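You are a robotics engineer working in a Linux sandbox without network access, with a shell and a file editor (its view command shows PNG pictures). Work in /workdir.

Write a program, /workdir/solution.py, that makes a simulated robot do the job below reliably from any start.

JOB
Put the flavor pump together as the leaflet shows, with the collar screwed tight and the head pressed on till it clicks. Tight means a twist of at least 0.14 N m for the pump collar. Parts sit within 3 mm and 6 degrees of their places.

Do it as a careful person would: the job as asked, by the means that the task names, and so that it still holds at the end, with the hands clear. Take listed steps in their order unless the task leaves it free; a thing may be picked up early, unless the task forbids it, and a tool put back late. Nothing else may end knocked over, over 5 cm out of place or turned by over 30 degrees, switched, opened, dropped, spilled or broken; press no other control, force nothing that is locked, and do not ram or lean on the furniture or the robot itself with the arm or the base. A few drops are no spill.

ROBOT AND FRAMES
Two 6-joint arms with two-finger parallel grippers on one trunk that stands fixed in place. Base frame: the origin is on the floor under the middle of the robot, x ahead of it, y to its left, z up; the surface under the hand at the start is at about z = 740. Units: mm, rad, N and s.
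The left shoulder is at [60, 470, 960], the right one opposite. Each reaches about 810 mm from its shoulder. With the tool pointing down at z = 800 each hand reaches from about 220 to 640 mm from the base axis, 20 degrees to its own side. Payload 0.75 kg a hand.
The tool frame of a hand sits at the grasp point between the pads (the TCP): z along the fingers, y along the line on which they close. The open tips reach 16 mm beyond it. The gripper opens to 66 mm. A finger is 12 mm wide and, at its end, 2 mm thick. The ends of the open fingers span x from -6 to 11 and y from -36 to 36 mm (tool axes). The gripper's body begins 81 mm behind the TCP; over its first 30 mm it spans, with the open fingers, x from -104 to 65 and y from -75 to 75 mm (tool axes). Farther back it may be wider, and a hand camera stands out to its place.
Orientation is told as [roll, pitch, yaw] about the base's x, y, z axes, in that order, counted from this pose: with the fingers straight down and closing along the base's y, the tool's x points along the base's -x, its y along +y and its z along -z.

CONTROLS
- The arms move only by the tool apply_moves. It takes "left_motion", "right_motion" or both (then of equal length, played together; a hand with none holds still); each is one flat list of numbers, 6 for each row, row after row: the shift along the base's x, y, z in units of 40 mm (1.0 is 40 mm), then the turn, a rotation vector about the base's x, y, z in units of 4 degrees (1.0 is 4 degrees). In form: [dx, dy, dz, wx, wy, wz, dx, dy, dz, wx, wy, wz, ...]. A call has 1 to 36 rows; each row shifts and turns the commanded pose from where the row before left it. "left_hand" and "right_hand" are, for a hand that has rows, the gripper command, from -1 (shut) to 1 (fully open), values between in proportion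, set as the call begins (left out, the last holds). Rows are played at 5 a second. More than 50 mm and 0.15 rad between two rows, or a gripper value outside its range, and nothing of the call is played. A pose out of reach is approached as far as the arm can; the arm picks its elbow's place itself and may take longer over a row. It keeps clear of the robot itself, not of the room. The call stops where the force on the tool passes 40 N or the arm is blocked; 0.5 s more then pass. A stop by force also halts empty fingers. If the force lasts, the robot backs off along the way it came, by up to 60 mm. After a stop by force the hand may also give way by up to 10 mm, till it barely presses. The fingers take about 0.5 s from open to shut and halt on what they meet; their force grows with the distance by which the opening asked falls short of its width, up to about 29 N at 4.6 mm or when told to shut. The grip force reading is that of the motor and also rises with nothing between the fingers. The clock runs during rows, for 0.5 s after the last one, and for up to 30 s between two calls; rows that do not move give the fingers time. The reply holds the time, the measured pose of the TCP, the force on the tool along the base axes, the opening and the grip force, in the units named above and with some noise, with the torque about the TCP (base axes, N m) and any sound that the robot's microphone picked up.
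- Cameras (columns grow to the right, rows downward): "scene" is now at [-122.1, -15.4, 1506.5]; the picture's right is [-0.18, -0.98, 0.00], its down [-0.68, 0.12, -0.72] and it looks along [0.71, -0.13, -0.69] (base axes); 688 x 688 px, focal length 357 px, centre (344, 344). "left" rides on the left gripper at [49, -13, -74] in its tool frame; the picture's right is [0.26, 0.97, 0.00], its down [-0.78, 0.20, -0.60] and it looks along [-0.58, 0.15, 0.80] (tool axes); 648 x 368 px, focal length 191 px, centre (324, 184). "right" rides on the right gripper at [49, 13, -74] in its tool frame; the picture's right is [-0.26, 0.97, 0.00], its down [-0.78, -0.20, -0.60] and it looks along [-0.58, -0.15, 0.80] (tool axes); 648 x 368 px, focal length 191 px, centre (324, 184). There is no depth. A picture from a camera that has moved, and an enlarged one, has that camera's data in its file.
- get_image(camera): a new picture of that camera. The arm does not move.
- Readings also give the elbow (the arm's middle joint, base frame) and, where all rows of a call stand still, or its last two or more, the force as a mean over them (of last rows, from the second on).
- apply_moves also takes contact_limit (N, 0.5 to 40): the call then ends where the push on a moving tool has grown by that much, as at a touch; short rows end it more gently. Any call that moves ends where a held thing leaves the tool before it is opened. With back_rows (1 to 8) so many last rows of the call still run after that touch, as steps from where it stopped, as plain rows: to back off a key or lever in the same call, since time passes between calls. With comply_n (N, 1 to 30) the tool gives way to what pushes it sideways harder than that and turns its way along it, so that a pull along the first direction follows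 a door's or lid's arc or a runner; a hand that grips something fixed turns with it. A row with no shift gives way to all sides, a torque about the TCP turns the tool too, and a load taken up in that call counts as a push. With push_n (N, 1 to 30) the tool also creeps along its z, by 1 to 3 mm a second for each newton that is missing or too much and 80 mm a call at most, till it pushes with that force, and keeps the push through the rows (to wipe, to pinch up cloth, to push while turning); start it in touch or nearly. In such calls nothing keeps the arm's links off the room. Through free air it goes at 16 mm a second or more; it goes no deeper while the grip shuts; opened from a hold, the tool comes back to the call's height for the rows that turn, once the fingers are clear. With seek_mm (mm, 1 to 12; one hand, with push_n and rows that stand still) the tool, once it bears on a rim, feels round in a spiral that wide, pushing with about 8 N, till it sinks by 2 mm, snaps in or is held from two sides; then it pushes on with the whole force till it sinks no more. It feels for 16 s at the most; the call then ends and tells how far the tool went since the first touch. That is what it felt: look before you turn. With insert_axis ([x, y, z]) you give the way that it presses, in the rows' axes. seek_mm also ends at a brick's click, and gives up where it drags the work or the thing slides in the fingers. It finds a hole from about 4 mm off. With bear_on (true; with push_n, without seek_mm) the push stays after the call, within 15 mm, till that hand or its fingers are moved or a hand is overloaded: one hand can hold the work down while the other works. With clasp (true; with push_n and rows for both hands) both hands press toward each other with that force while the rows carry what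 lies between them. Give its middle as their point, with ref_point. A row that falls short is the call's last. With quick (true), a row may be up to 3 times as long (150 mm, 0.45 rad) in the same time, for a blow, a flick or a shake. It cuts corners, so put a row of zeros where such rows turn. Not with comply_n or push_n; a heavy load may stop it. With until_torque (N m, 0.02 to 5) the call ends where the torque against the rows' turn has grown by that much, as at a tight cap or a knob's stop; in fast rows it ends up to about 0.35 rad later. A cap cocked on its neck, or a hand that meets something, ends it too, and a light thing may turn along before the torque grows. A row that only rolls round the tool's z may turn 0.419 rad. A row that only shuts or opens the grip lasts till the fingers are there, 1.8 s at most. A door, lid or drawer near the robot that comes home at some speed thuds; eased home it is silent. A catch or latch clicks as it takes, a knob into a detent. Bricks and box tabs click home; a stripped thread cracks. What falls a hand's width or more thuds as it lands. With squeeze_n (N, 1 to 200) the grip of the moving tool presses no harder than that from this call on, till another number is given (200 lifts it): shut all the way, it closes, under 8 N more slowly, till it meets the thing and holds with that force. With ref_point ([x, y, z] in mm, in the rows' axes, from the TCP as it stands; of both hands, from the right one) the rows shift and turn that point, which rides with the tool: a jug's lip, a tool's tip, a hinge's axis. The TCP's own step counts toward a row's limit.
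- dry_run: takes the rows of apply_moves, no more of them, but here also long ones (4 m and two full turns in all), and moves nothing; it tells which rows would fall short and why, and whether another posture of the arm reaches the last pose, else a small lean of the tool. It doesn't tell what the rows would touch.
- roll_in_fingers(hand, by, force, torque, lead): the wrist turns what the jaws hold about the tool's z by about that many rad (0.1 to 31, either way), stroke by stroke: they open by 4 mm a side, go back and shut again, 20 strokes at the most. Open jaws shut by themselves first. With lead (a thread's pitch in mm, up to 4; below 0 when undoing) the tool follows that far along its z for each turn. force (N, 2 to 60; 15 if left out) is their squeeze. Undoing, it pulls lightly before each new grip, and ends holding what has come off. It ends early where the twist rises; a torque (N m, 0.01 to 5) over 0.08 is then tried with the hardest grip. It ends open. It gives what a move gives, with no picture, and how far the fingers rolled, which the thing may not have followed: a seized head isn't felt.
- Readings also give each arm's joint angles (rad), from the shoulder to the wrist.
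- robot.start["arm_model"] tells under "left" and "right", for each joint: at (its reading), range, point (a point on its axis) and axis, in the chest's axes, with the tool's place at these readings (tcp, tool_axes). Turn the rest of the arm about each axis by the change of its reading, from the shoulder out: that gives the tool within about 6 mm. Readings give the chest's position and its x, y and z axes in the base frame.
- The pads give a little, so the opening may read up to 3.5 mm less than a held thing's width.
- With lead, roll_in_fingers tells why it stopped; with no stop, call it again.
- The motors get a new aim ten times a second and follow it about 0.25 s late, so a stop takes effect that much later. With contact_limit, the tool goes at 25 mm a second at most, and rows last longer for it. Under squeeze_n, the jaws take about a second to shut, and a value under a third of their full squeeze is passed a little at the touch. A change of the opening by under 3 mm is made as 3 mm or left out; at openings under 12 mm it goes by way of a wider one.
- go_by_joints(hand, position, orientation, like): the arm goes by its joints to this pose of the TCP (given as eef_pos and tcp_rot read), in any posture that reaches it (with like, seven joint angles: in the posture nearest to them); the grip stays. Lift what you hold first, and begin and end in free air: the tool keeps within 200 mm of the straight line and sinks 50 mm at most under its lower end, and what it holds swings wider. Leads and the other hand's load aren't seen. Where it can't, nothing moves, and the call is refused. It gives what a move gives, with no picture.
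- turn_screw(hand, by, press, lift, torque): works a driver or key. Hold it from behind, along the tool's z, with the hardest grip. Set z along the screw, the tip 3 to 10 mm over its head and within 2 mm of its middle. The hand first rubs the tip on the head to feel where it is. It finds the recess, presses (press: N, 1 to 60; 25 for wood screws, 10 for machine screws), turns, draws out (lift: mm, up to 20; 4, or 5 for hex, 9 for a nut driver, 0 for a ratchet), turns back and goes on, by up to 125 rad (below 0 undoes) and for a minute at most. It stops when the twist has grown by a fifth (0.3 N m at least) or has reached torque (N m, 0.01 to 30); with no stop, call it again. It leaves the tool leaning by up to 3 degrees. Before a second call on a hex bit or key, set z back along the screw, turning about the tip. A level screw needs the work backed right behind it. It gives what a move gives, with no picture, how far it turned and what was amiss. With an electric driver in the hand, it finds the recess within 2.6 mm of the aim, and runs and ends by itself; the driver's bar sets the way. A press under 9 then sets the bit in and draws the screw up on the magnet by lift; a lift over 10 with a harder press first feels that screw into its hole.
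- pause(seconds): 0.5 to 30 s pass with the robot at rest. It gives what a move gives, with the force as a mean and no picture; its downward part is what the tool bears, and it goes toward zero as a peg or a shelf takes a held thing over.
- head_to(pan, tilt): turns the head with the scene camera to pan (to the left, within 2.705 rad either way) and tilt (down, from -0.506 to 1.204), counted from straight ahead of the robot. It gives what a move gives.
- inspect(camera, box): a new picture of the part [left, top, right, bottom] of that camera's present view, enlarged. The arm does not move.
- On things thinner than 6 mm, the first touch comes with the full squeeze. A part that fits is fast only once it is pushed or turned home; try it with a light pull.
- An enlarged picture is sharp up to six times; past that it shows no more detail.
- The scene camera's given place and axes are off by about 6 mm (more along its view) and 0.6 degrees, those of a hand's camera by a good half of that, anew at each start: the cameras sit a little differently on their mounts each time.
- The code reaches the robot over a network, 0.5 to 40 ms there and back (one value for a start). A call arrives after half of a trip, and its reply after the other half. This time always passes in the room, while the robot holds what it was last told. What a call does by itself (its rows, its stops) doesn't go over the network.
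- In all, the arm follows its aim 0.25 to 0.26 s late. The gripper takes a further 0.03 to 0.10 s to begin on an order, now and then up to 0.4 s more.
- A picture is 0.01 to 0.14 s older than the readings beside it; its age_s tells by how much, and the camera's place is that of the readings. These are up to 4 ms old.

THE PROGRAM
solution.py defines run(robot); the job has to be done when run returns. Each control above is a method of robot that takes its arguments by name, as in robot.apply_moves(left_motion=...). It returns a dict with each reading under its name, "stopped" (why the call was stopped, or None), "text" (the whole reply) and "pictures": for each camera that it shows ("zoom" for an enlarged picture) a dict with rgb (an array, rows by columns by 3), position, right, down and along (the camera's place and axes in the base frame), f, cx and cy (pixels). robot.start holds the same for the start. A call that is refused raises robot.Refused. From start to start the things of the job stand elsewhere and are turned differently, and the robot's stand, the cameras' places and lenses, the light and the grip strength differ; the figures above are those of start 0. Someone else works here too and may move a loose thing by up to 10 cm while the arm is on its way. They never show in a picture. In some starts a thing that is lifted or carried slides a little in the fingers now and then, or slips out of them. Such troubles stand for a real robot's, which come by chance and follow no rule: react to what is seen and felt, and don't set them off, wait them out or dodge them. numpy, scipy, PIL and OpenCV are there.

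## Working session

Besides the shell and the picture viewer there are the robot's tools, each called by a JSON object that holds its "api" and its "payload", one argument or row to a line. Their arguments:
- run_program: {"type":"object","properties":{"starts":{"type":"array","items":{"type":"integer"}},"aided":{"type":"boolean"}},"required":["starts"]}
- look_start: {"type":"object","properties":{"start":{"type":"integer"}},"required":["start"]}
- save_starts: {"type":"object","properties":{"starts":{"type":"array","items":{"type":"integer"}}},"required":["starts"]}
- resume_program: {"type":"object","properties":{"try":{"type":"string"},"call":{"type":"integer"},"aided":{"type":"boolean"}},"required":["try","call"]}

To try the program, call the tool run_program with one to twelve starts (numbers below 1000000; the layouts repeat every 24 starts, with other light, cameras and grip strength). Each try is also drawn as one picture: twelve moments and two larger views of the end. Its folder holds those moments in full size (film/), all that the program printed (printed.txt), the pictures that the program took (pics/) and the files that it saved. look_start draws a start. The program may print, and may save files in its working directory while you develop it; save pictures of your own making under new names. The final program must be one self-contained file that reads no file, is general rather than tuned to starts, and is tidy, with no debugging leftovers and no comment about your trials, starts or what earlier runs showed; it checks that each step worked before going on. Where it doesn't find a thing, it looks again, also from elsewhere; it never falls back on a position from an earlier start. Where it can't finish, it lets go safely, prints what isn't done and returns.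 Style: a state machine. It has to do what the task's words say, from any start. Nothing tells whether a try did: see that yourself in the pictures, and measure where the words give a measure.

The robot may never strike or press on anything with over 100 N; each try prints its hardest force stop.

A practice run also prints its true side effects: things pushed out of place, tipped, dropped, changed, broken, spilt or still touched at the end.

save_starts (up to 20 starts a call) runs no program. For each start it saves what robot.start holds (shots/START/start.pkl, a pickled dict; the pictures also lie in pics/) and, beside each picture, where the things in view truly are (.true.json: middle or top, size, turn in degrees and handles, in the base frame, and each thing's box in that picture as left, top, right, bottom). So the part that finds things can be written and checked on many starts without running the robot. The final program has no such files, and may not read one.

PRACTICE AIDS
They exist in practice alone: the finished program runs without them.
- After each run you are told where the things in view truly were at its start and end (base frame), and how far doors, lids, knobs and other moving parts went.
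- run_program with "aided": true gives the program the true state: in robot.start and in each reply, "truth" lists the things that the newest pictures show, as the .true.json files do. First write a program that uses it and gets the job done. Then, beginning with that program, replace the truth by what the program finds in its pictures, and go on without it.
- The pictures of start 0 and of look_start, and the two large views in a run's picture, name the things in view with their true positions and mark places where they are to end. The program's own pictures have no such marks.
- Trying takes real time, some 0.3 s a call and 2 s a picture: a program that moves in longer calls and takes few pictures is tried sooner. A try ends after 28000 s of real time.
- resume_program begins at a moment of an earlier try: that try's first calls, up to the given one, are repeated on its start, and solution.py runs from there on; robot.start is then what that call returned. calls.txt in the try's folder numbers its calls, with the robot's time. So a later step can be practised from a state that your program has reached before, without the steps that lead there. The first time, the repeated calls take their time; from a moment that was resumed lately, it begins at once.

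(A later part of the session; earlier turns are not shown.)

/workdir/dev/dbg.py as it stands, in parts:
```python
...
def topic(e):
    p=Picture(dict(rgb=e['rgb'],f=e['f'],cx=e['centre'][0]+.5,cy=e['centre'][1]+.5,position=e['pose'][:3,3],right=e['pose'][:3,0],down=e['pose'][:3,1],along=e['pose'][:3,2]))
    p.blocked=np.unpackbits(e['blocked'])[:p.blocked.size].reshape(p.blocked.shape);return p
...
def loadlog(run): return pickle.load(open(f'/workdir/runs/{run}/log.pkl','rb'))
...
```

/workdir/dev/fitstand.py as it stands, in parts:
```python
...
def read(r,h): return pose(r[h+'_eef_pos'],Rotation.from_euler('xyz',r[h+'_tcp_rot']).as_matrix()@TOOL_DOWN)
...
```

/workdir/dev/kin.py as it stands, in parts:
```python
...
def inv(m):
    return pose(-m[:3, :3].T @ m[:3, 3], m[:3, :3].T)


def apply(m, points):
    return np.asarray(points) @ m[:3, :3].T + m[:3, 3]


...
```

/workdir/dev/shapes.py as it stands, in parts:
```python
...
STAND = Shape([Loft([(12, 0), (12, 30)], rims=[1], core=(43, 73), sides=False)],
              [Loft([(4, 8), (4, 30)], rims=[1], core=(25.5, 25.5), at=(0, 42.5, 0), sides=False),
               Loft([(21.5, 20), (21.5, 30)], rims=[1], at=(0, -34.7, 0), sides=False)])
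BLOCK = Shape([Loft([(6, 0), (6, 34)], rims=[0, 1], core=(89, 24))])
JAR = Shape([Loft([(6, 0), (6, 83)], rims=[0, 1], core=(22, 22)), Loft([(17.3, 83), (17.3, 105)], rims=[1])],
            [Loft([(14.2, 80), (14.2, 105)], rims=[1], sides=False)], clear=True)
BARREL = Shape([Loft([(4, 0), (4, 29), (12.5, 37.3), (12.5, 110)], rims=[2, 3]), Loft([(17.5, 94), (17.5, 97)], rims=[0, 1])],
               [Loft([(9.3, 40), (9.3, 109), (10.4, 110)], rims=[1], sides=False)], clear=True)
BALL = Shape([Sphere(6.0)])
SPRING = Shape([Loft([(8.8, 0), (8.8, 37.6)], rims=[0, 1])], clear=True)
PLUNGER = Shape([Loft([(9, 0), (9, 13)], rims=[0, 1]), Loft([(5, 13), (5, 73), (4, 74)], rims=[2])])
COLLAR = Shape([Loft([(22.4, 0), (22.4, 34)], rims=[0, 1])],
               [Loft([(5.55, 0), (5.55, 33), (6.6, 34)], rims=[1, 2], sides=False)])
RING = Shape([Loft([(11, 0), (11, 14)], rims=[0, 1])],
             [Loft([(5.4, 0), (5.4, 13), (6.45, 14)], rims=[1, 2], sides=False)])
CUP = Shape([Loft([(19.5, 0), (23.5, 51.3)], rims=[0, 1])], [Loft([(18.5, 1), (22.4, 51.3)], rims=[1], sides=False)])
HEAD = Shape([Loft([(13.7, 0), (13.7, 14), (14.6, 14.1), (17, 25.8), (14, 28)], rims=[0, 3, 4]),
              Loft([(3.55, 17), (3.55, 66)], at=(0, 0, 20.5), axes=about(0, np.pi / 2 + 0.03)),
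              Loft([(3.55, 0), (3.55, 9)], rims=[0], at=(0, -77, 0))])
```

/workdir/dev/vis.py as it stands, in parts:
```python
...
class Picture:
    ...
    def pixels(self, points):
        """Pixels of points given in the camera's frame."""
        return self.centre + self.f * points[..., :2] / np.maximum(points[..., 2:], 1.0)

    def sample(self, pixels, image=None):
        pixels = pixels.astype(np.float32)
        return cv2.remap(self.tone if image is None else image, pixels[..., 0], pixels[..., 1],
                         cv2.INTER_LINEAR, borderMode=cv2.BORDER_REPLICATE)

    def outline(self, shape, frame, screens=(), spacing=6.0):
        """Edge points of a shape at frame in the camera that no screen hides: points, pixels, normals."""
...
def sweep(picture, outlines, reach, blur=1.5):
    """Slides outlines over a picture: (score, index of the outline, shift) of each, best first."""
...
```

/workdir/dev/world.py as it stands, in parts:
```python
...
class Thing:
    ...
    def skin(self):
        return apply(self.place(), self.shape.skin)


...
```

```bash
cd /workdir/dev; cat xlog.py xc.py x17.py x18.py x19.py build.py dbg.py plans.py
```

```text
import pickle,time
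np.set_printoptions(precision=2,suppress=True,linewidth=160)
LOG=[];TRACE=[]
def dump(**kw):
    pickle.dump(dict(log=LOG,trace=TRACE,**kw),open('log.pkl','wb'))
def keep(tag,pic,**kw):
    LOG.append(dict(tag=tag,rgb=pic.rgb,f=pic.f,centre=pic.centre,pose=pic.pose,blocked=np.packbits(pic.blocked),**kw))
def TP(p,yaw,tilt): return pose(p,tool_axes(np.radians(yaw),np.radians(tilt)))
def truth(link):
    link.T=getattr(link,'T',{})
    link.T.update({t['name']:t for t in link.readings.get('truth',[])});return link.T
def boxpts(c,r,z0,z1): return np.array([[c[0]+a*r,c[1]+b*r,z] for a in(-1,1) for b in(-1,1) for z in(z0,z1)])
def goto(arm,T,settle=True,**kw):
    q=arm.solve(T);assert q is not None,('unreachable',T[:3,3])
    q0=arm.joints()
    arm.follow([q0+(q-q0)*t for t in np.linspace(0,1,9)[1:]])
    if settle: return arm.settle(T,**kw)
def SAY(*a): print(*[round(float(v),2) if isinstance(v,(float,np.floating)) else v for v in a])
NSHOW=[0]
def overlay(pic,items,text=''):
    im=(255*(pic.rgb/255.)**0.7).astype(np.uint8);im[pic.blocked>0]=im[pic.blocked>0]*0.8+np.array([0,0,40])
    for k,it in enumerate(items):
        for u in pic.outline(*it)[1]: cv2.circle(im,tuple(int(round(v*8)) for v in u),7,[(0,255,0),(255,0,255),(0,200,255)][k%3],-1,cv2.LINE_AA,3)
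    if pic.size[1]<400: im=im[::-1,::-1].copy()
    cv2.putText(im,text,(4,18),0,0.6,(255,255,0),2,cv2.LINE_AA);return im
def put(im,tag):
    import os;os.makedirs('v',exist_ok=True);cv2.imwrite('v/%03d_%s.jpg'%(NSHOW[0],tag.replace(' ','_')),im[...,::-1]);NSHOW[0]+=1
def SHOW(tag,sights,shares,x):
    pics=[]
    for s in sights:
        if s[0] not in pics: pics.append(s[0])
    for p in pics:
        if hasattr(p,'shown'): continue
        p.shown=1;idx=[i for i,s in enumerate(sights) if s[0] is p]
        keep(tag,p,n=NSHOW[0],frames=[sights[i][2] for i in idx])
        put(overlay(p,[sights[i][1:] for i in idx],'%d %s %s'%(NSHOW[0],tag,shares[idx])),tag)
    x=x.reshape(-1,6)*[1,1,1,57.3,57.3,57.3]
    print(' ',NSHOW[0]-1,tag,shares,*np.round(x,1))
def snap(c,arm,pts,tag,things=(),margin=1.1):
    p=c.shoot(arm,pts,margin);fr=list(c.frames(p,inv(p.pose),things,[t.pose for t in things]));keep(tag,p,n=NSHOW[0],frames=fr)
    put(overlay(p,[(t.shape,f) for t,f in zip(things,fr)],'%d %s'%(NSHOW[0],tag)),tag);return p
NAMES=dict(stand='pump stand',block='drying block',jar='square pump jar',barrel='pump barrel',ball='valve ball',spring='return spring',plunger='pump plunger',collar='pump collar',ring='dose ring',cup='dosing cup',head='pump head')
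def seed(c):
    c.link('get_image',camera='scene');T=truth(c.link)
    for t in c.things:
        if NAMES[t.name] in T:
            u=T[NAMES[t.name]];t.pose=pose([*u['centre'][:2],u['foot_top_z'][0]],about(2,np.radians(u['yaw'])))
    c.head.pose=c.head.pose@pose([0,32.3,0]);c.ball.pose=c.block.pose@pose([70,0,30])
def tell(c,*things):
    c.link('get_image',camera='scene');T={t['name']:t for t in c.link.readings['truth']}
    print('   truth',*[(t.name,)+tuple(T[NAMES[t.name]][k] for k in('centre','foot_top_z','yaw','tilt')) for t in things if NAMES[t.name] in T])
def calibrate(c):
    views=[];stand=c.stand.pose;arms=c.arms
    for arm in arms:
        cam=c.cameras[arm]
        d=stand[:2,3]-arm.kin.shoulder[:2];h=np.degrees(np.arctan2(d[1],d[0]))
        pics=[]
        for dy,tilt,back,z in[(0,22,60,925),(40,30,70,925),(-35,32,80,925),(5,40,150,935)]:
            a=np.radians(h+dy)
            goto(arm,TP([*(stand[:2,3]-back*np.array([np.cos(a),np.sin(a)])),z],h+dy,tilt),settle=False)
            pics.append(cam.shoot(mask=False))
        c.rest(arm)
        sh=cam.find_mount(pics);out=[]
        for p in pics:
            tool,cov,share=resect(p,arm.tool(p.joints),cam.mount,stand);out.append(share)
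            if share>0.5:
                views.append((arm,p.joints,inv(stand)@tool,cov))
                stand,res=find_offsets(arms,views,stand)
    print('cal',np.array(out),stand[:2,3]-c.stand.pose[:2,3],res)
    D=stand@inv(c.stand.pose)
    for t in c.things: t.pose=D@t.pose
PLAYS=[];NCALL=[0]
_call=Link.__call__
def _logged(self,control,**kw):
    NCALL[0]+=1
    r=_call(self,control,**kw);self.text=r.get('text','');self.last=r
    return r
Link.__call__=_logged
_play=Arm.play
def _played(self,aims,**kw):
    ok=_play(self,aims,**kw)
    PLAYS.append(dict(n=NCALL[0],side=self.side,rows=len(aims),aim=self.aim.copy(),q=self.joints(),tool=self.tool(),text=self.link.text,force=self.reading('wrist_force'),torque=self.reading('torque'),gap=self.gap(),t=self.link.readings['clock'],push=self.push(),kw=kw,trace=len(TRACE)))
    return ok
Arm.play=_played
def dump(**kw):
    pickle.dump(dict(log=LOG,trace=TRACE,plays=PLAYS,**kw),open('log.pkl','wb'))
def checkpoint(c,name,**extra):
    s=dict(n=NCALL[0],readings=c.link.readings,arms=[{k:getattr(a,k) for k in('offsets','lag','sag','way','aim')} for a in c.arms],mounts=[c.cameras[a].mount for a in c.arms],
           things=[(t.pose,None if t.holder is None else c.arms.index(t.holder),t.pivot) for t in c.things],scene=c.scene.pose,extra=extra)
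    pickle.dump(s,open('ck_%s.pkl'%name,'wb'));print('checkpoint',name,'call',NCALL[0],'t',c.link.readings['clock'])
def restore(robot,path):
    s=pickle.load(open(path,'rb'));new=dict(robot.start);robot.start={**s['readings'],**{k:v for k,v in new.items() if k!='pictures'}}
    robot.start['pictures']=pickle.load(open(path.rsplit('/',1)[0]+'/start.pkl','rb'))['pictures']
    _a=Arm.anchor;Arm.anchor=lambda self:None;c=Cell(robot);Arm.anchor=_a;NCALL[0]=s['n'];pickle.dump(robot.start,open('start.pkl','wb'))
    for a,d,m in zip(c.arms,s['arms'],s['mounts']):
        a.__dict__.update(d);c.cameras[a].mount=m
    for t,(p,h,v) in zip(c.things,s['things']): t.pose,t.holder,t.pivot=p,None if h is None else c.arms[h],v
    c.scene.pose=s['scene'];c.extra=s['extra']
    return c
def begin(robot):
    pickle.dump(dict(robot.start),open('start.pkl','wb'));return Cell(robot)
def upright(m): return pose(m[:3,3],about(2,np.arctan2(m[1,0],m[0,0])))
def carry(c,part,target,spot,tip,depth,steer=4,release=True,beyond=3.5):
    """spot: mouth in target frame"""
    mouth=lambda:upright(target.pose@pose(spot))
    plans=[p for a in c.arms for p in [plan_carry(a,part,part.pose,mouth()@pose(-UP*(tip+depth)),c.obstacles(part))] if p]
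    plan=min(plans,key=lambda p:p.cost);arm=plan.arm;other=c.other(arm)
    print('==',part.name,arm.side,'cost %.1f tilt %.0f'%(plan.cost,np.degrees(np.arccos(-plan.take[2,2]))),'t',c.link.readings['clock'])
    c.rest(other)
    c.pick(part,plan)
    snap(c,arm,part.skin(),'held',[part],1.3)
    tool=lambda up:mouth()@pose(UP*(up-tip))@inv(part.pose)
    point=lambda:apply(part.pose,UP*tip)
    c.watch(other,mouth()[:3,3],tool(0))
    hover=max(14,tip+14 if part is c.collar else 0)
    c.travel(arm,tool(hover+15));arm.settle(tool(hover),point(),1.5,4)
    snap(c,other,np.vstack([part.skin(),arm.tool()[:3,3]+[[0,0,30]]]),'side',[part],1.2)
    c.align(part,target,spot[2],min(tip,0),None)
    ok=arm.settle(tool(4+tip),point(),0.7,2.0);n=len(TRACE)
    c.align(part,target,spot[2],min(tip,0),None)
    if tip: arm.slide(tool(6))
    ok=arm.settle(tool(4),point(),0.5,2.0);n=len(TRACE)
    left=arm.sink(tool(-depth),point(),steer=4+steer,force=beyond)
    SAY('sunk',ok,'left',left,arm.reading('wrist_force'),'gap',arm.gap())
    snap(c,other,np.vstack([part.skin(),arm.tool()[:3,3]+[[0,0,30]]]),'down',[part,target],1.2)
    if release:
        part.pose=part.place();part.holder=None
        arm.grip(min(plan.grip.width+16,66));arm.slide(shifted(arm.tool(),UP*25-arm.tool()[:3,2]*15))
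        tell(c,part,target,c.stand)
    return plan
def run(robot):
    c=restore(robot,'/workdir/runs/020_start0/ck_collar.pkl')
    try:
        L,arm=c.arms;part=c.collar
        c.rest(L)
        part.pose=upright(c.barrel.pose@pose(UP*87));part.pose[:3,:3]=np.eye(3)
        grip=Grip(20,45,4);tilt=np.radians(50)
        cost=grip_costs(arm,part,part.pose,grip,tilt,c.obstacles(part,c.plunger,c.barrel),10)
        #print([(int(np.degrees(s)),round(v,1)) for s,v in zip(SPINS,cost) if np.isfinite(v)])
        mid=np.radians(42)
        if arm.gap()<60: arm.grip(66)
        T=lambda s:part.pose@grip.tool(s,tilt)
        part.pivot=pose(UP*17)
        c.study(part,arm,[shifted(T(mid),UP*25-T(mid)[:3,2]*50),shifted(T(mid),-T(mid)[:3,2]*25)],[3,3,2,.01,.01,1e-6]);part.pose[:3,:3]=np.eye(3)
        sw=np.radians(28)
        def arc(a,b,dz=0): return [arm.solve(shifted(T(s),UP*dz)) for s in np.linspace(a,b,int(abs(a-b)/0.05)+2)[1:]]
        arm.slide(T(mid));arm.follow(arc(mid,mid+sw),0.7)
        for k in range(20):
            arm.settle(T(mid+sw),grip.point,1.0,2.5,6)
            g=arm.grip(0,squeeze_n=200);m0=arm.miss(T(mid+sw),grip.point)
            out=[]
            for a,b in zip(np.linspace(sw,-sw,5),np.linspace(sw,-sw,5)[1:]):
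                arm.follow(arc(mid+a,mid+b,-2.5),0.9)
                m=arm.miss(T(mid+b),grip.point)
                out.append('[%.2f|%.0f %.0f %.0f|%.1f]'%(arm.reading('torque')[2],*m[:3],np.degrees(m[5])))
                out+=[l for l in c.link.text.split('\n') if not l.startswith(('left_','right_','clock','chest','head')) and 'allow' not in l]
            arm.grip(58)
            c.link('get_image',camera='right');U={t['name']:t for t in c.link.readings['truth']}
            print(k,g,*out,*['%s z%.0f y%.0f t%.0f'%(n[0],U[NAMES[n]]['centre'][2],U[NAMES[n]]['yaw'],U[NAMES[n]]['tilt']) for n in('collar','jar','stand') if NAMES[n] in U])
            if NAMES['collar'] in U:
                part.pose[2,3]=U[NAMES['collar']]['centre'][2]-17
            if abs(m[2])>10 or abs(U[NAMES['stand']]['yaw']+89)>20: break
            arm.follow(arc(mid-sw,mid+sw),1.2)
            if k in(7,9,11,13,15): checkpoint(c,'s%d'%k)
    finally: dump()
def run(robot):
    c=restore(robot,'/workdir/runs/022_start0/ck_s13.pkl')
    try:
        L,arm=c.arms
        arm.slide(shifted(arm.tool(),UP*20-arm.tool()[:3,2]*50));c.rest(arm)
        c.stand.pose=c.stand.pose@pose([3,-1,0],about(2,np.radians(-4)))
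        for t,z in((c.jar,8),(c.barrel,19),(c.collar,99),(c.plunger,109)): t.pose=c.stand.pose@pose([0,42.5,z])
        c.ball.pose=c.spring.pose=None
        carry(c,c.ring,c.plunger,[0,0,74],0,52)
        c.ring.pose=c.collar.pose@pose(UP*34)
        checkpoint(c,'ring')
        carry(c,c.cup,c.stand,[0,-34.7,30],0,14)
        c.cup.pose=c.stand.pose@pose([0,-34.7,20])
        checkpoint(c,'cup')
        c.plunger.pose[:3,:3]=c.stand.pose[:3,:3]
        plan=carry(c,c.head,c.plunger,[0,0,74],0,20,release=False)
        checkpoint(c,'headheld');arm=plan.arm
        tell(c,c.head,c.plunger,c.ring)
        for k in range(22):
            arm.jog(np.array([0,0,-2.5,0,0,0]),plan.grip.point)
            print(k,arm.tool()[:3,3],'%.1f'%arm.push(),arm.reading('wrist_force'),arm.gap(),[l for l in c.link.text.split('\n') if not l.startswith(('left_','right_','clock','chest','head')) and 'allow' not in l])
            if arm.push()>28: break
        tell(c,c.head,c.plunger,c.ring)
        snap(c,c.other(arm),c.head.skin(),'pressed',[c.head],1.6)
        c.head.pose=c.head.place();c.head.holder=None
        arm.grip(55);arm.slide(shifted(arm.tool(),UP*45))
        tell(c,c.head,c.plunger,c.ring)
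        snap(c,c.other(arm),c.head.skin(),'pressed',[c.head],1.6)
    finally: dump()
def run(robot):
    c=begin(robot)
    try:
        for a in c.arms: c.rest(a)
        for ys in((-460,-20),(-90,370)):
            p=c.scene.shoot(np.array(box((270,720),ys,(740,800))),1.0);keep('area',p,truth=c.link.readings['truth'])
        seed(c)
        for t in c.things:
            if t.name in('stand','block','jar','collar','cup','ring','head') and t.pose is not None:
                p=c.scene.shoot(t.skin(),1.3);keep(t.name,p)
        LOG.append(dict(tag='truth',poses={t.name:t.pose for t in c.things}))
        for a in c.arms:
            s=np.sign(a.kin.shoulder[1]);c.travel(a,TP([420,170*s,1000],-20*s,10));p=c.shoot(a,None);keep('hand',p);c.rest(a)
    finally: dump()
import sys,re
parts=sys.argv[1:]
head='import numpy as np\nimport cv2\nfrom itertools import combinations\nfrom scipy.optimize import least_squares\nfrom scipy.spatial.transform import Rotation\n\n'
out=head
for p in parts:
    s=open('/workdir/dev/'+p+'.py').read()
    s=re.sub(r'^(import numpy as np|import cv2|from itertools import combinations|from scipy.spatial.transform import Rotation)\n','',s,flags=re.M)
    out+=s.strip('\n')+'\n\n\n'
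open('/workdir/solution.py','w').write(out.rstrip('\n')+'\n')
import sys,os,pickle,glob,json
import numpy as np,cv2
from PIL import Image
from itertools import combinations
from scipy.optimize import least_squares
np.set_printoptions(precision=2,suppress=True,linewidth=170)
for _m in('kin','vis','arm','shapes','eyes','world','cell'): exec(open(f'/workdir/dev/{_m}.py').read())
def save(im,p='/tmp/m.png'): Image.fromarray(im).save(p)
def topic(e):
    p=Picture(dict(rgb=e['rgb'],f=e['f'],cx=e['centre'][0]+.5,cy=e['centre'][1]+.5,position=e['pose'][:3,3],right=e['pose'][:3,0],down=e['pose'][:3,1],along=e['pose'][:3,2]))
    p.blocked=np.unpackbits(e['blocked'])[:p.blocked.size].reshape(p.blocked.shape);return p
def draw(pic,items=(),scale=1,gamma=0.7,text=None,stretch=False,mask=True,flip=False):
    im=pic.rgb/255.
    if stretch:
        lo,hi=np.percentile(im,[stretch,99.7]);im=np.clip((im-lo)/(hi-lo),0,1)
    im=(255*im**gamma).astype(np.uint8)
    if mask: im[pic.blocked>0]=im[pic.blocked>0]*0.7+np.array([0,0,60])
    im=cv2.resize(im,None,fx=scale,fy=scale,interpolation=cv2.INTER_CUBIC)
    for it in items:
        shape,frame=it[:2];col=it[2] if len(it)>2 else (0,255,0)
        _,px,_=pic.outline(shape,frame)
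        for u in (px+0.5)*scale-0.5: cv2.circle(im,tuple(int(round(v*8)) for v in u),5,col,-1,cv2.LINE_AA,3)
    if flip: im=im[::-1,::-1].copy()
    if text: cv2.putText(im,text,(4,16),cv2.FONT_HERSHEY_SIMPLEX,0.5,(255,255,0),1,cv2.LINE_AA)
    return im
def grid(ims,cols,w=None,out='/tmp/m.png'):
    w=w or ims[0].shape[1]
    ims=[cv2.resize(i,(w,int(i.shape[0]*w/i.shape[1])),interpolation=cv2.INTER_AREA) for i in ims]
    rows=[ims[i:i+cols] for i in range(0,len(ims),cols)]
    W=np.zeros((sum(max(i.shape[0] for i in r) for r in rows),cols*w,3),np.uint8);y=0
    for r in rows:
        for j,i in enumerate(r): W[y:y+i.shape[0],j*w:(j+1)*w]=i
        y+=max(i.shape[0] for i in r)
    save(W,out)
def loadlog(run): return pickle.load(open(f'/workdir/runs/{run}/log.pkl','rb'))
from scipy.spatial import cKDTree
def fitshape(pics,build,par,widths=(10,6,4,2.5,1.5,1,1),cam=(.4,.4,.4,.002,.002,.002)):
    """par: name->(value,sigma); build(values)->(shape,world frame)"""
    names=list(par);x0=np.r_[[par[n][0] for n in names],np.zeros(6*len(pics))];sp=np.r_[[par[n][1] for n in names],np.tile(cam,len(pics))];N=len(names)
    def sight(z,k):
        x=x0+z*sp;s,F=build(dict(zip(names,x)));return s,inv(pics[k].pose@nudge(x[N+6*k:N+6*k+6]))@F
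    z=np.zeros(len(x0))
    for w in widths:
        blocks=[]
        for k,p in enumerate(pics):
            _,px,nr=p.outline(*sight(z,k));S=np.zeros((len(px),len(z)))
            for j in list(range(N))+list(range(N+6*k,N+6*k+6)):
                e=np.zeros(len(z));e[j]=1e-3;_,p2,_=p.outline(*sight(z+e,k));d,i=cKDTree(p2).query(px)
                S[:,j]=np.where(d<0.3,((p2[i]-px)*nr).sum(1)/1e-3,0)
            blocks.append((S,*p.steps_across(px,nr,int(3*w+2))))
        step=np.zeros(len(z))
        for _ in range(6):
            info,pull,sh=np.eye(len(z)),-z.copy(),[]
            for S,o,wt in blocks:
                near=wt*np.exp(-.5*((o-(S@step)[:,None])/w)**2);sh.append(near.max(1).mean())
                near=near/(near.sum(1,keepdims=True)+.15)/(4*w*w);info+=(S.T*near.sum(1))@S;pull+=S.T@(near*o).sum(1)
            step=np.linalg.solve(info,pull)
        z=z+step
    x=x0+z*sp;sd=np.sqrt(np.diag(np.linalg.inv(info)))*sp
    print(' '.join(f'{n}={v:.2f}({s:.2f})' for n,v,s in zip(names,x,sd)),np.array(sh))
    return [sight(z,k) for k in range(len(pics))]
def crop(im,pic,s,F,scale,m=25):
    _,px,_=pic.outline(s,F);a=np.maximum((px.min(0)-m)*scale,0).astype(int);b=((px.max(0)+m)*scale).astype(int)
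    c=im[a[1]:b[1],a[0]:b[0]][::-1,::-1];h,w=c.shape[:2];n=max(h,w);o=np.zeros((n,n,3),np.uint8);o[:h,:w]=c;return o
exec(open('/workdir/dev/dbg.py').read())
import time
class R: pass
NAMES=dict(stand='pump stand',block='drying block',jar='square pump jar',barrel='pump barrel',ball='valve ball',spring='return spring',plunger='pump plunger',collar='pump collar',ring='dose ring',cup='dosing cup',head='pump head')
Arm.anchor=lambda s:None
def mk(k):
    r=R();r.start=pickle.load(open(f'/workdir/shots/{k}/start.pkl','rb'));c=Cell(r);T={}
    for f in glob.glob(f'/workdir/shots/{k}/pics/*.true.json'):
        j=json.load(open(f));j=j if isinstance(j,list) else j['things'];T.update({t['name']:t for t in j})
    for t in c.things:
        if NAMES[t.name] in T:
            u=T[NAMES[t.name]];t.pose=pose([*u['centre'][:2],u['foot_top_z'][0]],about(2,np.radians(u['yaw'])))
    if c.head.pose is not None: c.head.pose=c.head.pose@pose([0,32.3,0])
    if c.block.pose is not None:
        for t,x,z in((c.ball,70,30),(c.barrel,-70,6),(c.spring,-20,22),(c.plunger,25,23)): t.pose=c.block.pose@pose([x,0,z])
    return c
if __name__=='__main__':
  for k in [0,4,9,11,12]:
    c=mk(k);S=c.stand.pose;out=[]
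    for t,g in((c.jar,[0,42.5,8]),(c.barrel,[0,42.5,19]),(c.ball,[0,42.5,130]),(c.spring,[0,42.5,113]),(c.plunger,[0,42.5,105]),(c.collar,[0,42.5,100]),(c.ring,[0,42.5,165]),(c.cup,[0,-34.7,20]),(c.head,[0,42.5,170])):
        if t.pose is None: out.append(t.name+' ?');continue
        G=S@pose(g);pl=[p for a in c.arms for p in [plan_carry(a,t,t.pose,G,c.obstacles(t))] if p]
        if pl:
            p=min(pl,key=lambda p:p.cost);q=p.arm.solve(G@p.leave);out.append('%s %s%.0f/%.0f/%.1f'%(t.name[:3],p.arm.side[0].upper(),p.cost,np.degrees(np.arccos(-p.take[2,2])),q[2]))
        else: out.append(t.name[:3]+' NONE')
        t.pose=G if t.name not in('ball','spring') else None
        if t.name=='ring': t.pose=S@pose([0,42.5,134])
    print(k,' | '.join(out))
```

View /workdir/start0/pics/000_scene.png

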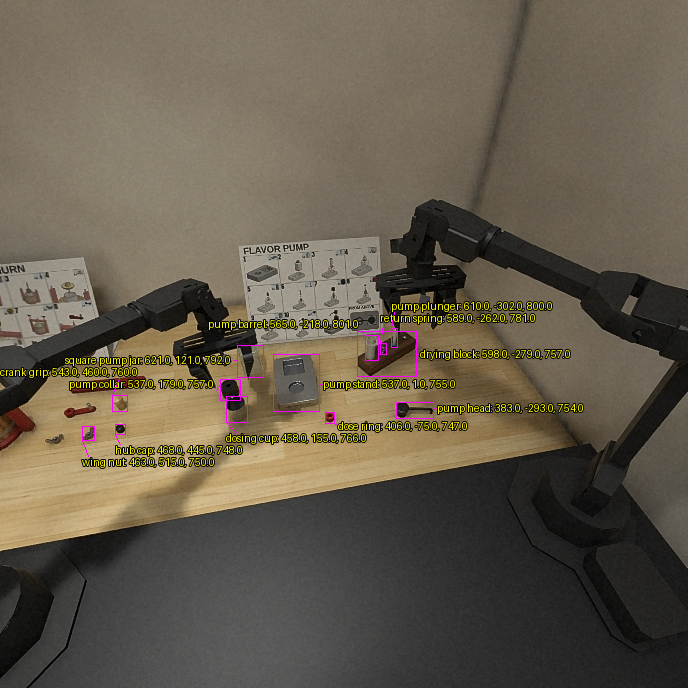

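```bash
cd /workdir; ls shots; ls runs/023_start0 runs/023_start0/v | head -70; cat runs/023_start0/printed.txt | tail -40; cat dev/x16.py dev/x13.py
```

```text
0
1
10
11
12
13
2
3
4
5
6
7
8
9
runs/023_start0:
calls.txt
ck_cup.pkl
ck_headheld.pkl
ck_ring.pkl
film
film.png
log.pkl
pics
printed.txt
solution.py
start.pkl
v

runs/023_start0/v:
000_study_ring.jpg
001_study_ring.jpg
002_held.jpg
003_side.jpg
004_align_ring.jpg
005_align_ring.jpg
006_align_ring.jpg
007_align_ring.jpg
008_down.jpg
009_study_cup.jpg
010_study_cup.jpg
011_held.jpg
012_side.jpg
013_align_cup.jpg
014_align_cup.jpg
015_align_cup.jpg
016_align_cup.jpg
017_down.jpg
018_study_head.jpg
019_study_head.jpg
020_held.jpg
021_side.jpg
022_align_head.jpg
023_align_head.jpg
024_align_head.jpg
025_align_head.jpg
026_down.jpg
027_pressed.jpg
028_pressed.jpg
  10 study cup [0.67 0.7 ] [-0.2  0.2  0.3  0.1  0.   0. ]
pick cup miss [ 0.94 -1.74  0.88] gap 43.3 8.6 [ 1.07 -1.76  0.81]
  14 align cup [0.77 0.43 0.76 0.59] [-0.5 -0.2  1.2  0.7 -0.   0. ] [-1.   0.1  2.1 -0.1  0.2 -0.1]
  16 align cup [0.8  0.45 0.68 0.6 ] [-0.1 -0.   0.2  0.   0.  -0. ] [-0.2 -0.2  0.4  0.   0.1  0.3]
sunk True left 6.28 [-2.9, 2.1, 4.7] gap 43.1
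   truth ('cup', [502.0, 0.0, 786.0], [760.0, 812.0], -74.0, 0) ('stand', [536.0, -1.0, 755.0], [740.0, 770.0], -93.0, 0) ('stand', [536.0, -1.0, 755.0], [740.0, 770.0], -93.0, 0)
checkpoint cup call 766 t 1148.8
== head right cost 7.2 tilt 50 t 1148.8
  18 study head [0.8] [-1.8  0.3  2.  -0.1 -0.2 -0.9]
  19 study head [0.8  0.78] [ 0.2 -0.2  0.  -0.1 -0.2  0.2]
pick head miss [ 1.84 -0.39 -0.96] gap 31.7 28.6 [ 0.94 -0.46 -1.77]
  23 align head [0.84 0.61 0.79 0.67] [-0.5 -0.   0.2 -0.2  0.1  0.2] [ 0.5 -0.9  0.2 -0.   0.   0. ]
  25 align head [0.77 0.68 0.79 0.66] [-0.3  0.1  0.1  0.  -0.1  0.1] [ 0.5 -0.3  0.  -0.  -0.1 -0. ]
sunk True left 15.52 [-3.0, -1.6, 4.2] gap 31.5
checkpoint headheld call 833 t 1233.2
   truth ('head', [548.0, -2.0, 933.0], [918.0, 949.0], -94.0, 1) ('plunger', [579.0, -3.0, 886.0], [848.0, 923.0], -132.0, 2) ('ring', [579.0, -3.0, 880.0], [873.0, 887.0], -154.0, 0)
0 [577.15 -10.44 949.64] 3.8 [-3.1, -2.7, 3.9] 31.5 []
1 [578.08  -9.93 949.61] 4.2 [-1.4, 1.7, 4.3] 31.5 []
2 [577.98  -9.73 949.01] 4.6 [-2.0, -1.7, 4.8] 31.5 []
3 [578.74  -9.45 948.96] 6.2 [0.4, 0.7, 6.4] 31.5 []
4 [578.79  -9.56 946.63] 7.2 [0.9, 1.6, 7.3] 31.5 []
5 [577.9   -8.42 945.71] 7.8 [-2.3, -2.4, 7.8] 31.5 []
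6 [577.88  -8.28 945.73] 7.5 [1.1, 0.4, 7.7] 31.5 []
7 [578.75  -7.93 944.98] 9.5 [-3.4, -3.2, 9.6] 31.5 []
8 [578.94  -7.83 944.97] 10.1 [0.1, 0.3, 10.3] 31.5 []
9 [579.49  -7.75 944.54] 12.0 [-2.6, -2.5, 12.0] 31.5 []
10 [579.61  -7.55 944.42] 11.6 [0.7, 0.0, 11.8] 31.5 []
11 [579.84  -7.11 944.  ] 12.5 [0.8, 1.2, 12.7] 31.5 []
12 [580.16  -6.92 943.88] 13.6 [0.0, 0.8, 13.9] 31.5 []
13 [580.82  -7.18 942.92] 15.4 [-0.8, -1.0, 15.4] 31.5 []
14 [580.76  -7.12 942.8 ] 15.2 [-2.6, -1.8, 15.3] 31.5 []
15 [580.76  -6.93 942.6 ] 16.1 [-2.2, -1.3, 16.4] 31.5 []
16 [581.25  -5.83 942.34] 16.8 [1.0, -0.1, 17.1] 31.5 []
17 [581.67  -5.41 942.32] 17.8 [-1.2, -0.6, 18.1] 31.5 []
18 [582.11  -4.9  941.98] 18.3 [-1.5, -1.1, 18.7] 31.5 []
19 [582.08  -5.18 941.6 ] 19.2 [-4.4, -4.3, 19.4] 31.5 []
20 [582.    -5.3  940.01] 18.3 [-1.1, -1.1, 18.7] 31.5 []
21 [582.11  -5.19 938.11] 19.2 [-1.1, -1.2, 19.7] 31.5 ['heard: snap']
   truth ('head', [552.0, 3.0, 924.0], [906.0, 941.0], -93.0, 4) ('plunger', [581.0, -1.0, 885.0], [847.0, 923.0], -132.0, 6) ('ring', [581.0, -1.0, 881.0], [873.0, 888.0], -153.0, 1)
   truth ('head', [543.0, -1.0, 921.0], [905.0, 938.0], -93.0, 3) ('plunger', [578.0, -3.0, 886.0], [849.0, 924.0], -131.0, 3) ('ring', [578.0, -3.0, 880.0], [873.0, 887.0], -154.0, 0)
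def run(robot):
    c=restore(robot,'/workdir/runs/019_start0/ck_plunger.pkl')
    try:
        c.plunger.pose=c.barrel.pose@pose(UP*90)
        plan=carry(c,c.collar,c.plunger,[0,0,74],31,55,release=False,beyond=4)
        for t in TRACE[-30:]: print(np.array(t)[1:5],end=' ')
        tell(c,c.collar,c.plunger,c.stand)
        checkpoint(c,'collarheld')
        arm=plan.arm;c.collar.pose=c.collar.place();c.collar.holder=None
        arm.grip(66);arm.slide(shifted(arm.tool(),UP*25-arm.tool()[:3,2]*25))
        tell(c,c.collar,c.plunger,c.stand)
        snap(c,c.other(arm),c.collar.skin(),'placed',[c.collar,c.jar],1.6)
        snap(c,arm,c.collar.skin(),'placed',[c.collar,c.jar],1.6)
        checkpoint(c,'collar')
    finally: dump()
def upright(m): return pose(m[:3,3],about(2,np.arctan2(m[1,0],m[0,0])))
def carry(c,part,target,spot,tip,depth,steer=4,release=True,beyond=3.5):
    """spot: mouth in target frame"""
    mouth=lambda:upright(target.pose@pose(spot))
    plans=[p for a in c.arms for p in [plan_carry(a,part,part.pose,mouth()@pose(-UP*(tip+depth)),c.obstacles(part))] if p]
    plan=min(plans,key=lambda p:p.cost);arm=plan.arm;other=c.other(arm)
    print('==',part.name,arm.side,'cost %.1f tilt %.0f'%(plan.cost,np.degrees(np.arccos(-plan.take[2,2]))),'t',c.link.readings['clock'])
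    c.rest(other)
    c.pick(part,plan)
    snap(c,arm,part.skin(),'held',[part],1.3)
    tool=lambda up:mouth()@pose(UP*(up-tip))@inv(part.pose)
    point=lambda:apply(part.pose,UP*tip)
    c.watch(other,mouth()[:3,3],tool(0))
    hover=max(14,tip+14 if part is c.collar else 0)
    c.travel(arm,tool(hover+15));arm.settle(tool(hover),point(),1.5,4)
    snap(c,other,np.vstack([part.skin(),arm.tool()[:3,3]+[[0,0,30]]]),'side',[part],1.2)
    c.align(part,target,spot[2],min(tip,0),None)
    ok=arm.settle(tool(4),point(),0.5,2.0);n=len(TRACE)
    c.align(part,target,spot[2],min(tip,0),None)
    ok=arm.settle(tool(4),point(),0.5,2.0);n=len(TRACE)
    left=arm.sink(tool(-depth),point(),steer=4+steer,force=beyond)
    SAY('sunk',ok,'left',left,arm.reading('wrist_force'),'gap',arm.gap())
    snap(c,other,np.vstack([part.skin(),arm.tool()[:3,3]+[[0,0,30]]]),'down',[part,target],1.2)
    if release:
        part.pose=part.place();part.holder=None
        arm.grip(min(plan.grip.width+16,66));arm.slide(shifted(arm.tool(),UP*25-arm.tool()[:3,2]*15))
        tell(c,part,target,c.stand)
    return plan
def run(robot):
    c=begin(robot)
    try:
        for a in c.arms: goto(a,TP([370,400*np.sign(a.kin.shoulder[1]),1030],-12*np.sign(a.kin.shoulder[1]),15),settle=False)
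        seed(c);calibrate(c);checkpoint(c,'cal')
        carry(c,c.jar,c.stand,[0,42.5,30],0,25)
        c.jar.pose=c.stand.pose@pose([0,42.5,8])
        checkpoint(c,'jar')
        carry(c,c.barrel,c.jar,[0,0,105],0,97)
        c.barrel.pose=c.jar.pose@pose(UP*11)
        checkpoint(c,'barrel')
        carry(c,c.ball,c.barrel,[0,0,110],0,1)
        c.ball.pose=c.barrel.pose@pose(UP*35)
        checkpoint(c,'ball')
        carry(c,c.spring,c.barrel,[0,0,110],0,16)
        c.spring.pose=c.barrel.pose@pose(UP*50)
        checkpoint(c,'spring')
        carry(c,c.plunger,c.barrel,[0,0,110],0,30)
        checkpoint(c,'plunger')
    finally: dump()
```

```bash
cd /workdir/dev; cat > t_col.py <<'EOF'
exec(open('dbg.py').read())
S=dict(stand=STAND,block=BLOCK,jar=JAR,barrel=BARREL,ball=BALL,spring=SPRING,plunger=PLUNGER,collar=COLLAR,ring=RING,cup=CUP,head=HEAD)
R={}
for k in (3,29,7,33,11,12):
    L=loadlog('024_start%d'%k)['log'];P=[e for e in L if e['tag']=='truth'][0]['poses']
    areas=[topic(e) for e in L if e['tag']=='area']
    for n,s in S.items():
        if P.get(n) is None: continue
        for p in areas:
            fr=inv(p.pose)@P[n];px=p.pixels(apply(fr,s.middle))
            if (px<40).any() or (px>648).any(): continue
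            g=np.array([(x,y,740) for x in range(300,700,10) for y in range(-400,300,10)]);gp=p.pixels(apply(inv(p.pose),g));gp=gp[((gp>0)&(gp<687)).all(1)]
            tab=np.median(p.sample(gp[None])[0],axis=0)
            sc,_,sh=sweep(p,[p.outline(s,fr,spacing=3)[1:]],22)[0]
            pts=s.middle+(s.skin-s.middle)*0.7
            if n=='head': pts=pts[np.hypot(*s.skin[:,:2].T)<20]*[1,0,1]
            t=p.sample((p.pixels(apply(fr,pts))+sh)[None])[0]-tab
            R.setdefault(n,[]).append((k,sc,sh,np.median(t,axis=0),t.std(0),tab));break
for n,v in R.items():
    print(n)
    for r in v: print('   ',r[0],'%.2f'%r[1],*r[2:5],r[5] if n=='stand' else '')
EOF
python3 t_col.py
```

```text
stand
    3 0.78 [11.  2.] [-0.19 -0.12 -0.23] [0.16 0.01 0.01] [4.9  0.17 0.31]
    29 0.79 [-14.  -5.] [-0.22 -0.12 -0.23] [0.14 0.01 0.02] [4.91 0.17 0.3 ]
    7 0.75 [  7. -11.] [-0.19 -0.12 -0.24] [0.09 0.01 0.01] [4.85 0.18 0.31]
    33 0.80 [ -5. -12.] [-0.22 -0.11 -0.23] [0.1  0.01 0.02] [4.95 0.18 0.31]
    11 0.83 [ 8. -3.] [-0.2  -0.12 -0.22] [0.12 0.01 0.02] [4.78 0.26 0.35]
    12 0.83 [12. 18.] [-0.2  -0.12 -0.23] [0.09 0.01 0.01] [4.84 0.17 0.3 ]
block
    3 0.69 [14. -1.] [-0.77  0.12 -0.03] [0.16 0.1  0.1 ] 
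    29 0.83 [-15.  -6.] [-0.77  0.13 -0.03] [0.17 0.1  0.1 ] 
    7 0.72 [  8. -14.] [-0.8   0.11 -0.05] [0.21 0.1  0.1 ] 
    33 0.78 [ -6. -14.] [-0.78  0.12 -0.05] [0.21 0.1  0.1 ] 
    11 0.74 [ 7. -3.] [-0.75  0.09 -0.07] [0.24 0.09 0.08] 
    12 0.76 [14. 15.] [-0.81  0.11 -0.04] [0.2 0.1 0.1] 
jar
    3 0.53 [ 9. -1.] [-0.21 -0.07 -0.09] [0.08 0.02 0.03] 
    29 0.56 [-16.  -6.] [-0.17 -0.06 -0.08] [0.05 0.01 0.03] 
    7 0.48 [  4. -10.] [-0.2  -0.07 -0.08] [0.1  0.02 0.03] 
    33 0.49 [ -2. -13.] [-0.21 -0.06 -0.09] [0.1  0.02 0.03] 
    11 0.45 [10. -3.] [-0.28 -0.1  -0.12] [0.1  0.03 0.04] 
    12 0.54 [ 9. 14.] [-0.17 -0.06 -0.08] [0.08 0.02 0.03] 
barrel
    3 0.41 [13. -1.] [-0.12 -0.08 -0.15] [0.15 0.06 0.03] 
    29 0.53 [-15.  -6.] [-0.13 -0.09 -0.16] [0.15 0.06 0.04] 
    7 0.52 [  7. -15.] [-0.18 -0.08 -0.14] [0.15 0.05 0.03] 
    33 0.54 [ -5. -13.] [-0.16 -0.07 -0.15] [0.15 0.05 0.04] 
    11 0.53 [ 7. -3.] [-0.09 -0.09 -0.16] [0.15 0.05 0.03] 
    12 0.47 [13. 14.] [-0.1  -0.09 -0.14] [0.15 0.05 0.03] 
ball
    3 0.54 [15. -3.] [-0.38 -0.05 -0.14] [0.3  0.07 0.05] 
    29 0.55 [-15.  -7.] [-0.3  -0.05 -0.16] [0.15 0.03 0.02] 
    7 0.50 [  8. -16.] [-0.39 -0.05 -0.15] [0.31 0.06 0.03] 
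    33 0.55 [ -7. -13.] [-0.67  0.01 -0.12] [0.37 0.08 0.05] 
    11 0.53 [ 7. -4.] [-0.28 -0.08 -0.18] [0.22 0.03 0.02] 
    12 0.55 [15. 13.] [-0.31 -0.06 -0.15] [0.14 0.02 0.01] 
spring
    3 0.43 [ 15. -10.] [-0.59 -0.05 -0.17] [0.22 0.04 0.06] 
    29 0.42 [-16.  -5.] [-0.71 -0.06 -0.18] [0.25 0.07 0.06] 
    7 0.40 [-14. -13.] [-0.84  0.09 -0.06] [0.17 0.03 0.03] 
    33 0.38 [ -6. -13.] [-0.78 -0.05 -0.18] [0.22 0.07 0.06] 
    11 0.40 [ 7. -3.] [-0.5  -0.09 -0.2 ] [0.22 0.06 0.05] 
    12 0.38 [14. 15.] [-0.7  -0.07 -0.18] [0.2  0.06 0.05] 
plunger
    3 0.55 [14. -1.] [-0.05 -0.08 -0.17] [0.22 0.12 0.12] 
    29 0.55 [-16.  -5.] [-0.05 -0.08 -0.18] [0.23 0.14 0.14] 
    7 0.53 [  7. -14.] [-0.11 -0.09 -0.18] [0.21 0.12 0.13] 
    33 0.51 [ -7. -12.] [-0.08 -0.08 -0.18] [0.23 0.14 0.14] 
    11 0.55 [ 6. -2.] [-0.05 -0.09 -0.18] [0.22 0.11 0.12] 
    12 0.53 [14. 15.] [-0.03 -0.09 -0.17] [0.22 0.11 0.11] 
collar
    3 0.76 [9. 2.] [-1.01 -0.1  -0.22] [0.12 0.04 0.07] 
    29 0.80 [-16.  -4.] [-0.99 -0.1  -0.23] [0.12 0.04 0.08] 
    7 0.74 [  5. -10.] [-0.97 -0.1  -0.24] [0.12 0.04 0.08] 
    33 0.68 [ -3. -11.] [-1.02 -0.1  -0.23] [0.33 0.04 0.07] 
    11 0.71 [10. -4.] [-1.04 -0.09 -0.22] [0.09 0.05 0.07] 
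    12 0.79 [ 8. 14.] [-0.98 -0.1  -0.24] [0.11 0.04 0.08] 
ring
    3 0.73 [15.  0.] [-0.7   0.72 -0.13] [0.2  0.1  0.05] 
    29 0.75 [-14.  -6.] [-0.68  0.75 -0.13] [0.2  0.12 0.04] 
    7 0.69 [  8. -13.] [-0.63  0.76 -0.14] [0.19 0.12 0.05] 
    33 0.73 [ -5. -13.] [-0.65  0.72 -0.14] [0.19 0.12 0.05] 
    11 0.73 [ 8. -4.] [-0.57  0.72 -0.14] [0.19 0.12 0.05] 
    12 0.74 [13. 16.] [-0.71  0.7  -0.14] [0.18 0.09 0.06] 
cup
    3 0.71 [10.  1.] [-0.26 -0.06 -0.16] [0.35 0.06 0.12] 
    29 0.71 [-16.  -5.] [-0.24 -0.01 -0.04] [0.34 0.07 0.12] 
    7 0.70 [ 5. -9.] [-0.48 -0.11 -0.25] [0.27 0.06 0.12] 
    33 0.73 [ -2. -13.] [-0.41 -0.11 -0.24] [0.24 0.07 0.12] 
    11 0.71 [10. -5.] [-0.27 -0.03 -0.08] [0.33 0.07 0.13] 
    12 0.74 [ 8. 15.] [-0.26 -0.06 -0.14] [0.31 0.06 0.12] 
head
    3 0.72 [16.  2.] [-0.92 -0.13 -0.25] [0.18 0.03 0.07] 
    29 0.73 [-15.  -6.] [-0.99 -0.12 -0.25] [0.25 0.03 0.06] 
    7 0.68 [  9. -13.] [-0.95 -0.13 -0.25] [0.21 0.03 0.07] 
    33 0.74 [ -8. -14.] [-1.02 -0.11 -0.24] [0.2  0.03 0.06] 
    11 0.74 [ 6. -3.] [-0.96 -0.14 -0.24] [0.2  0.03 0.06] 
    12 0.73 [14. 19.] [-0.94 -0.12 -0.25] [0.14 0.03 0.06] 
```

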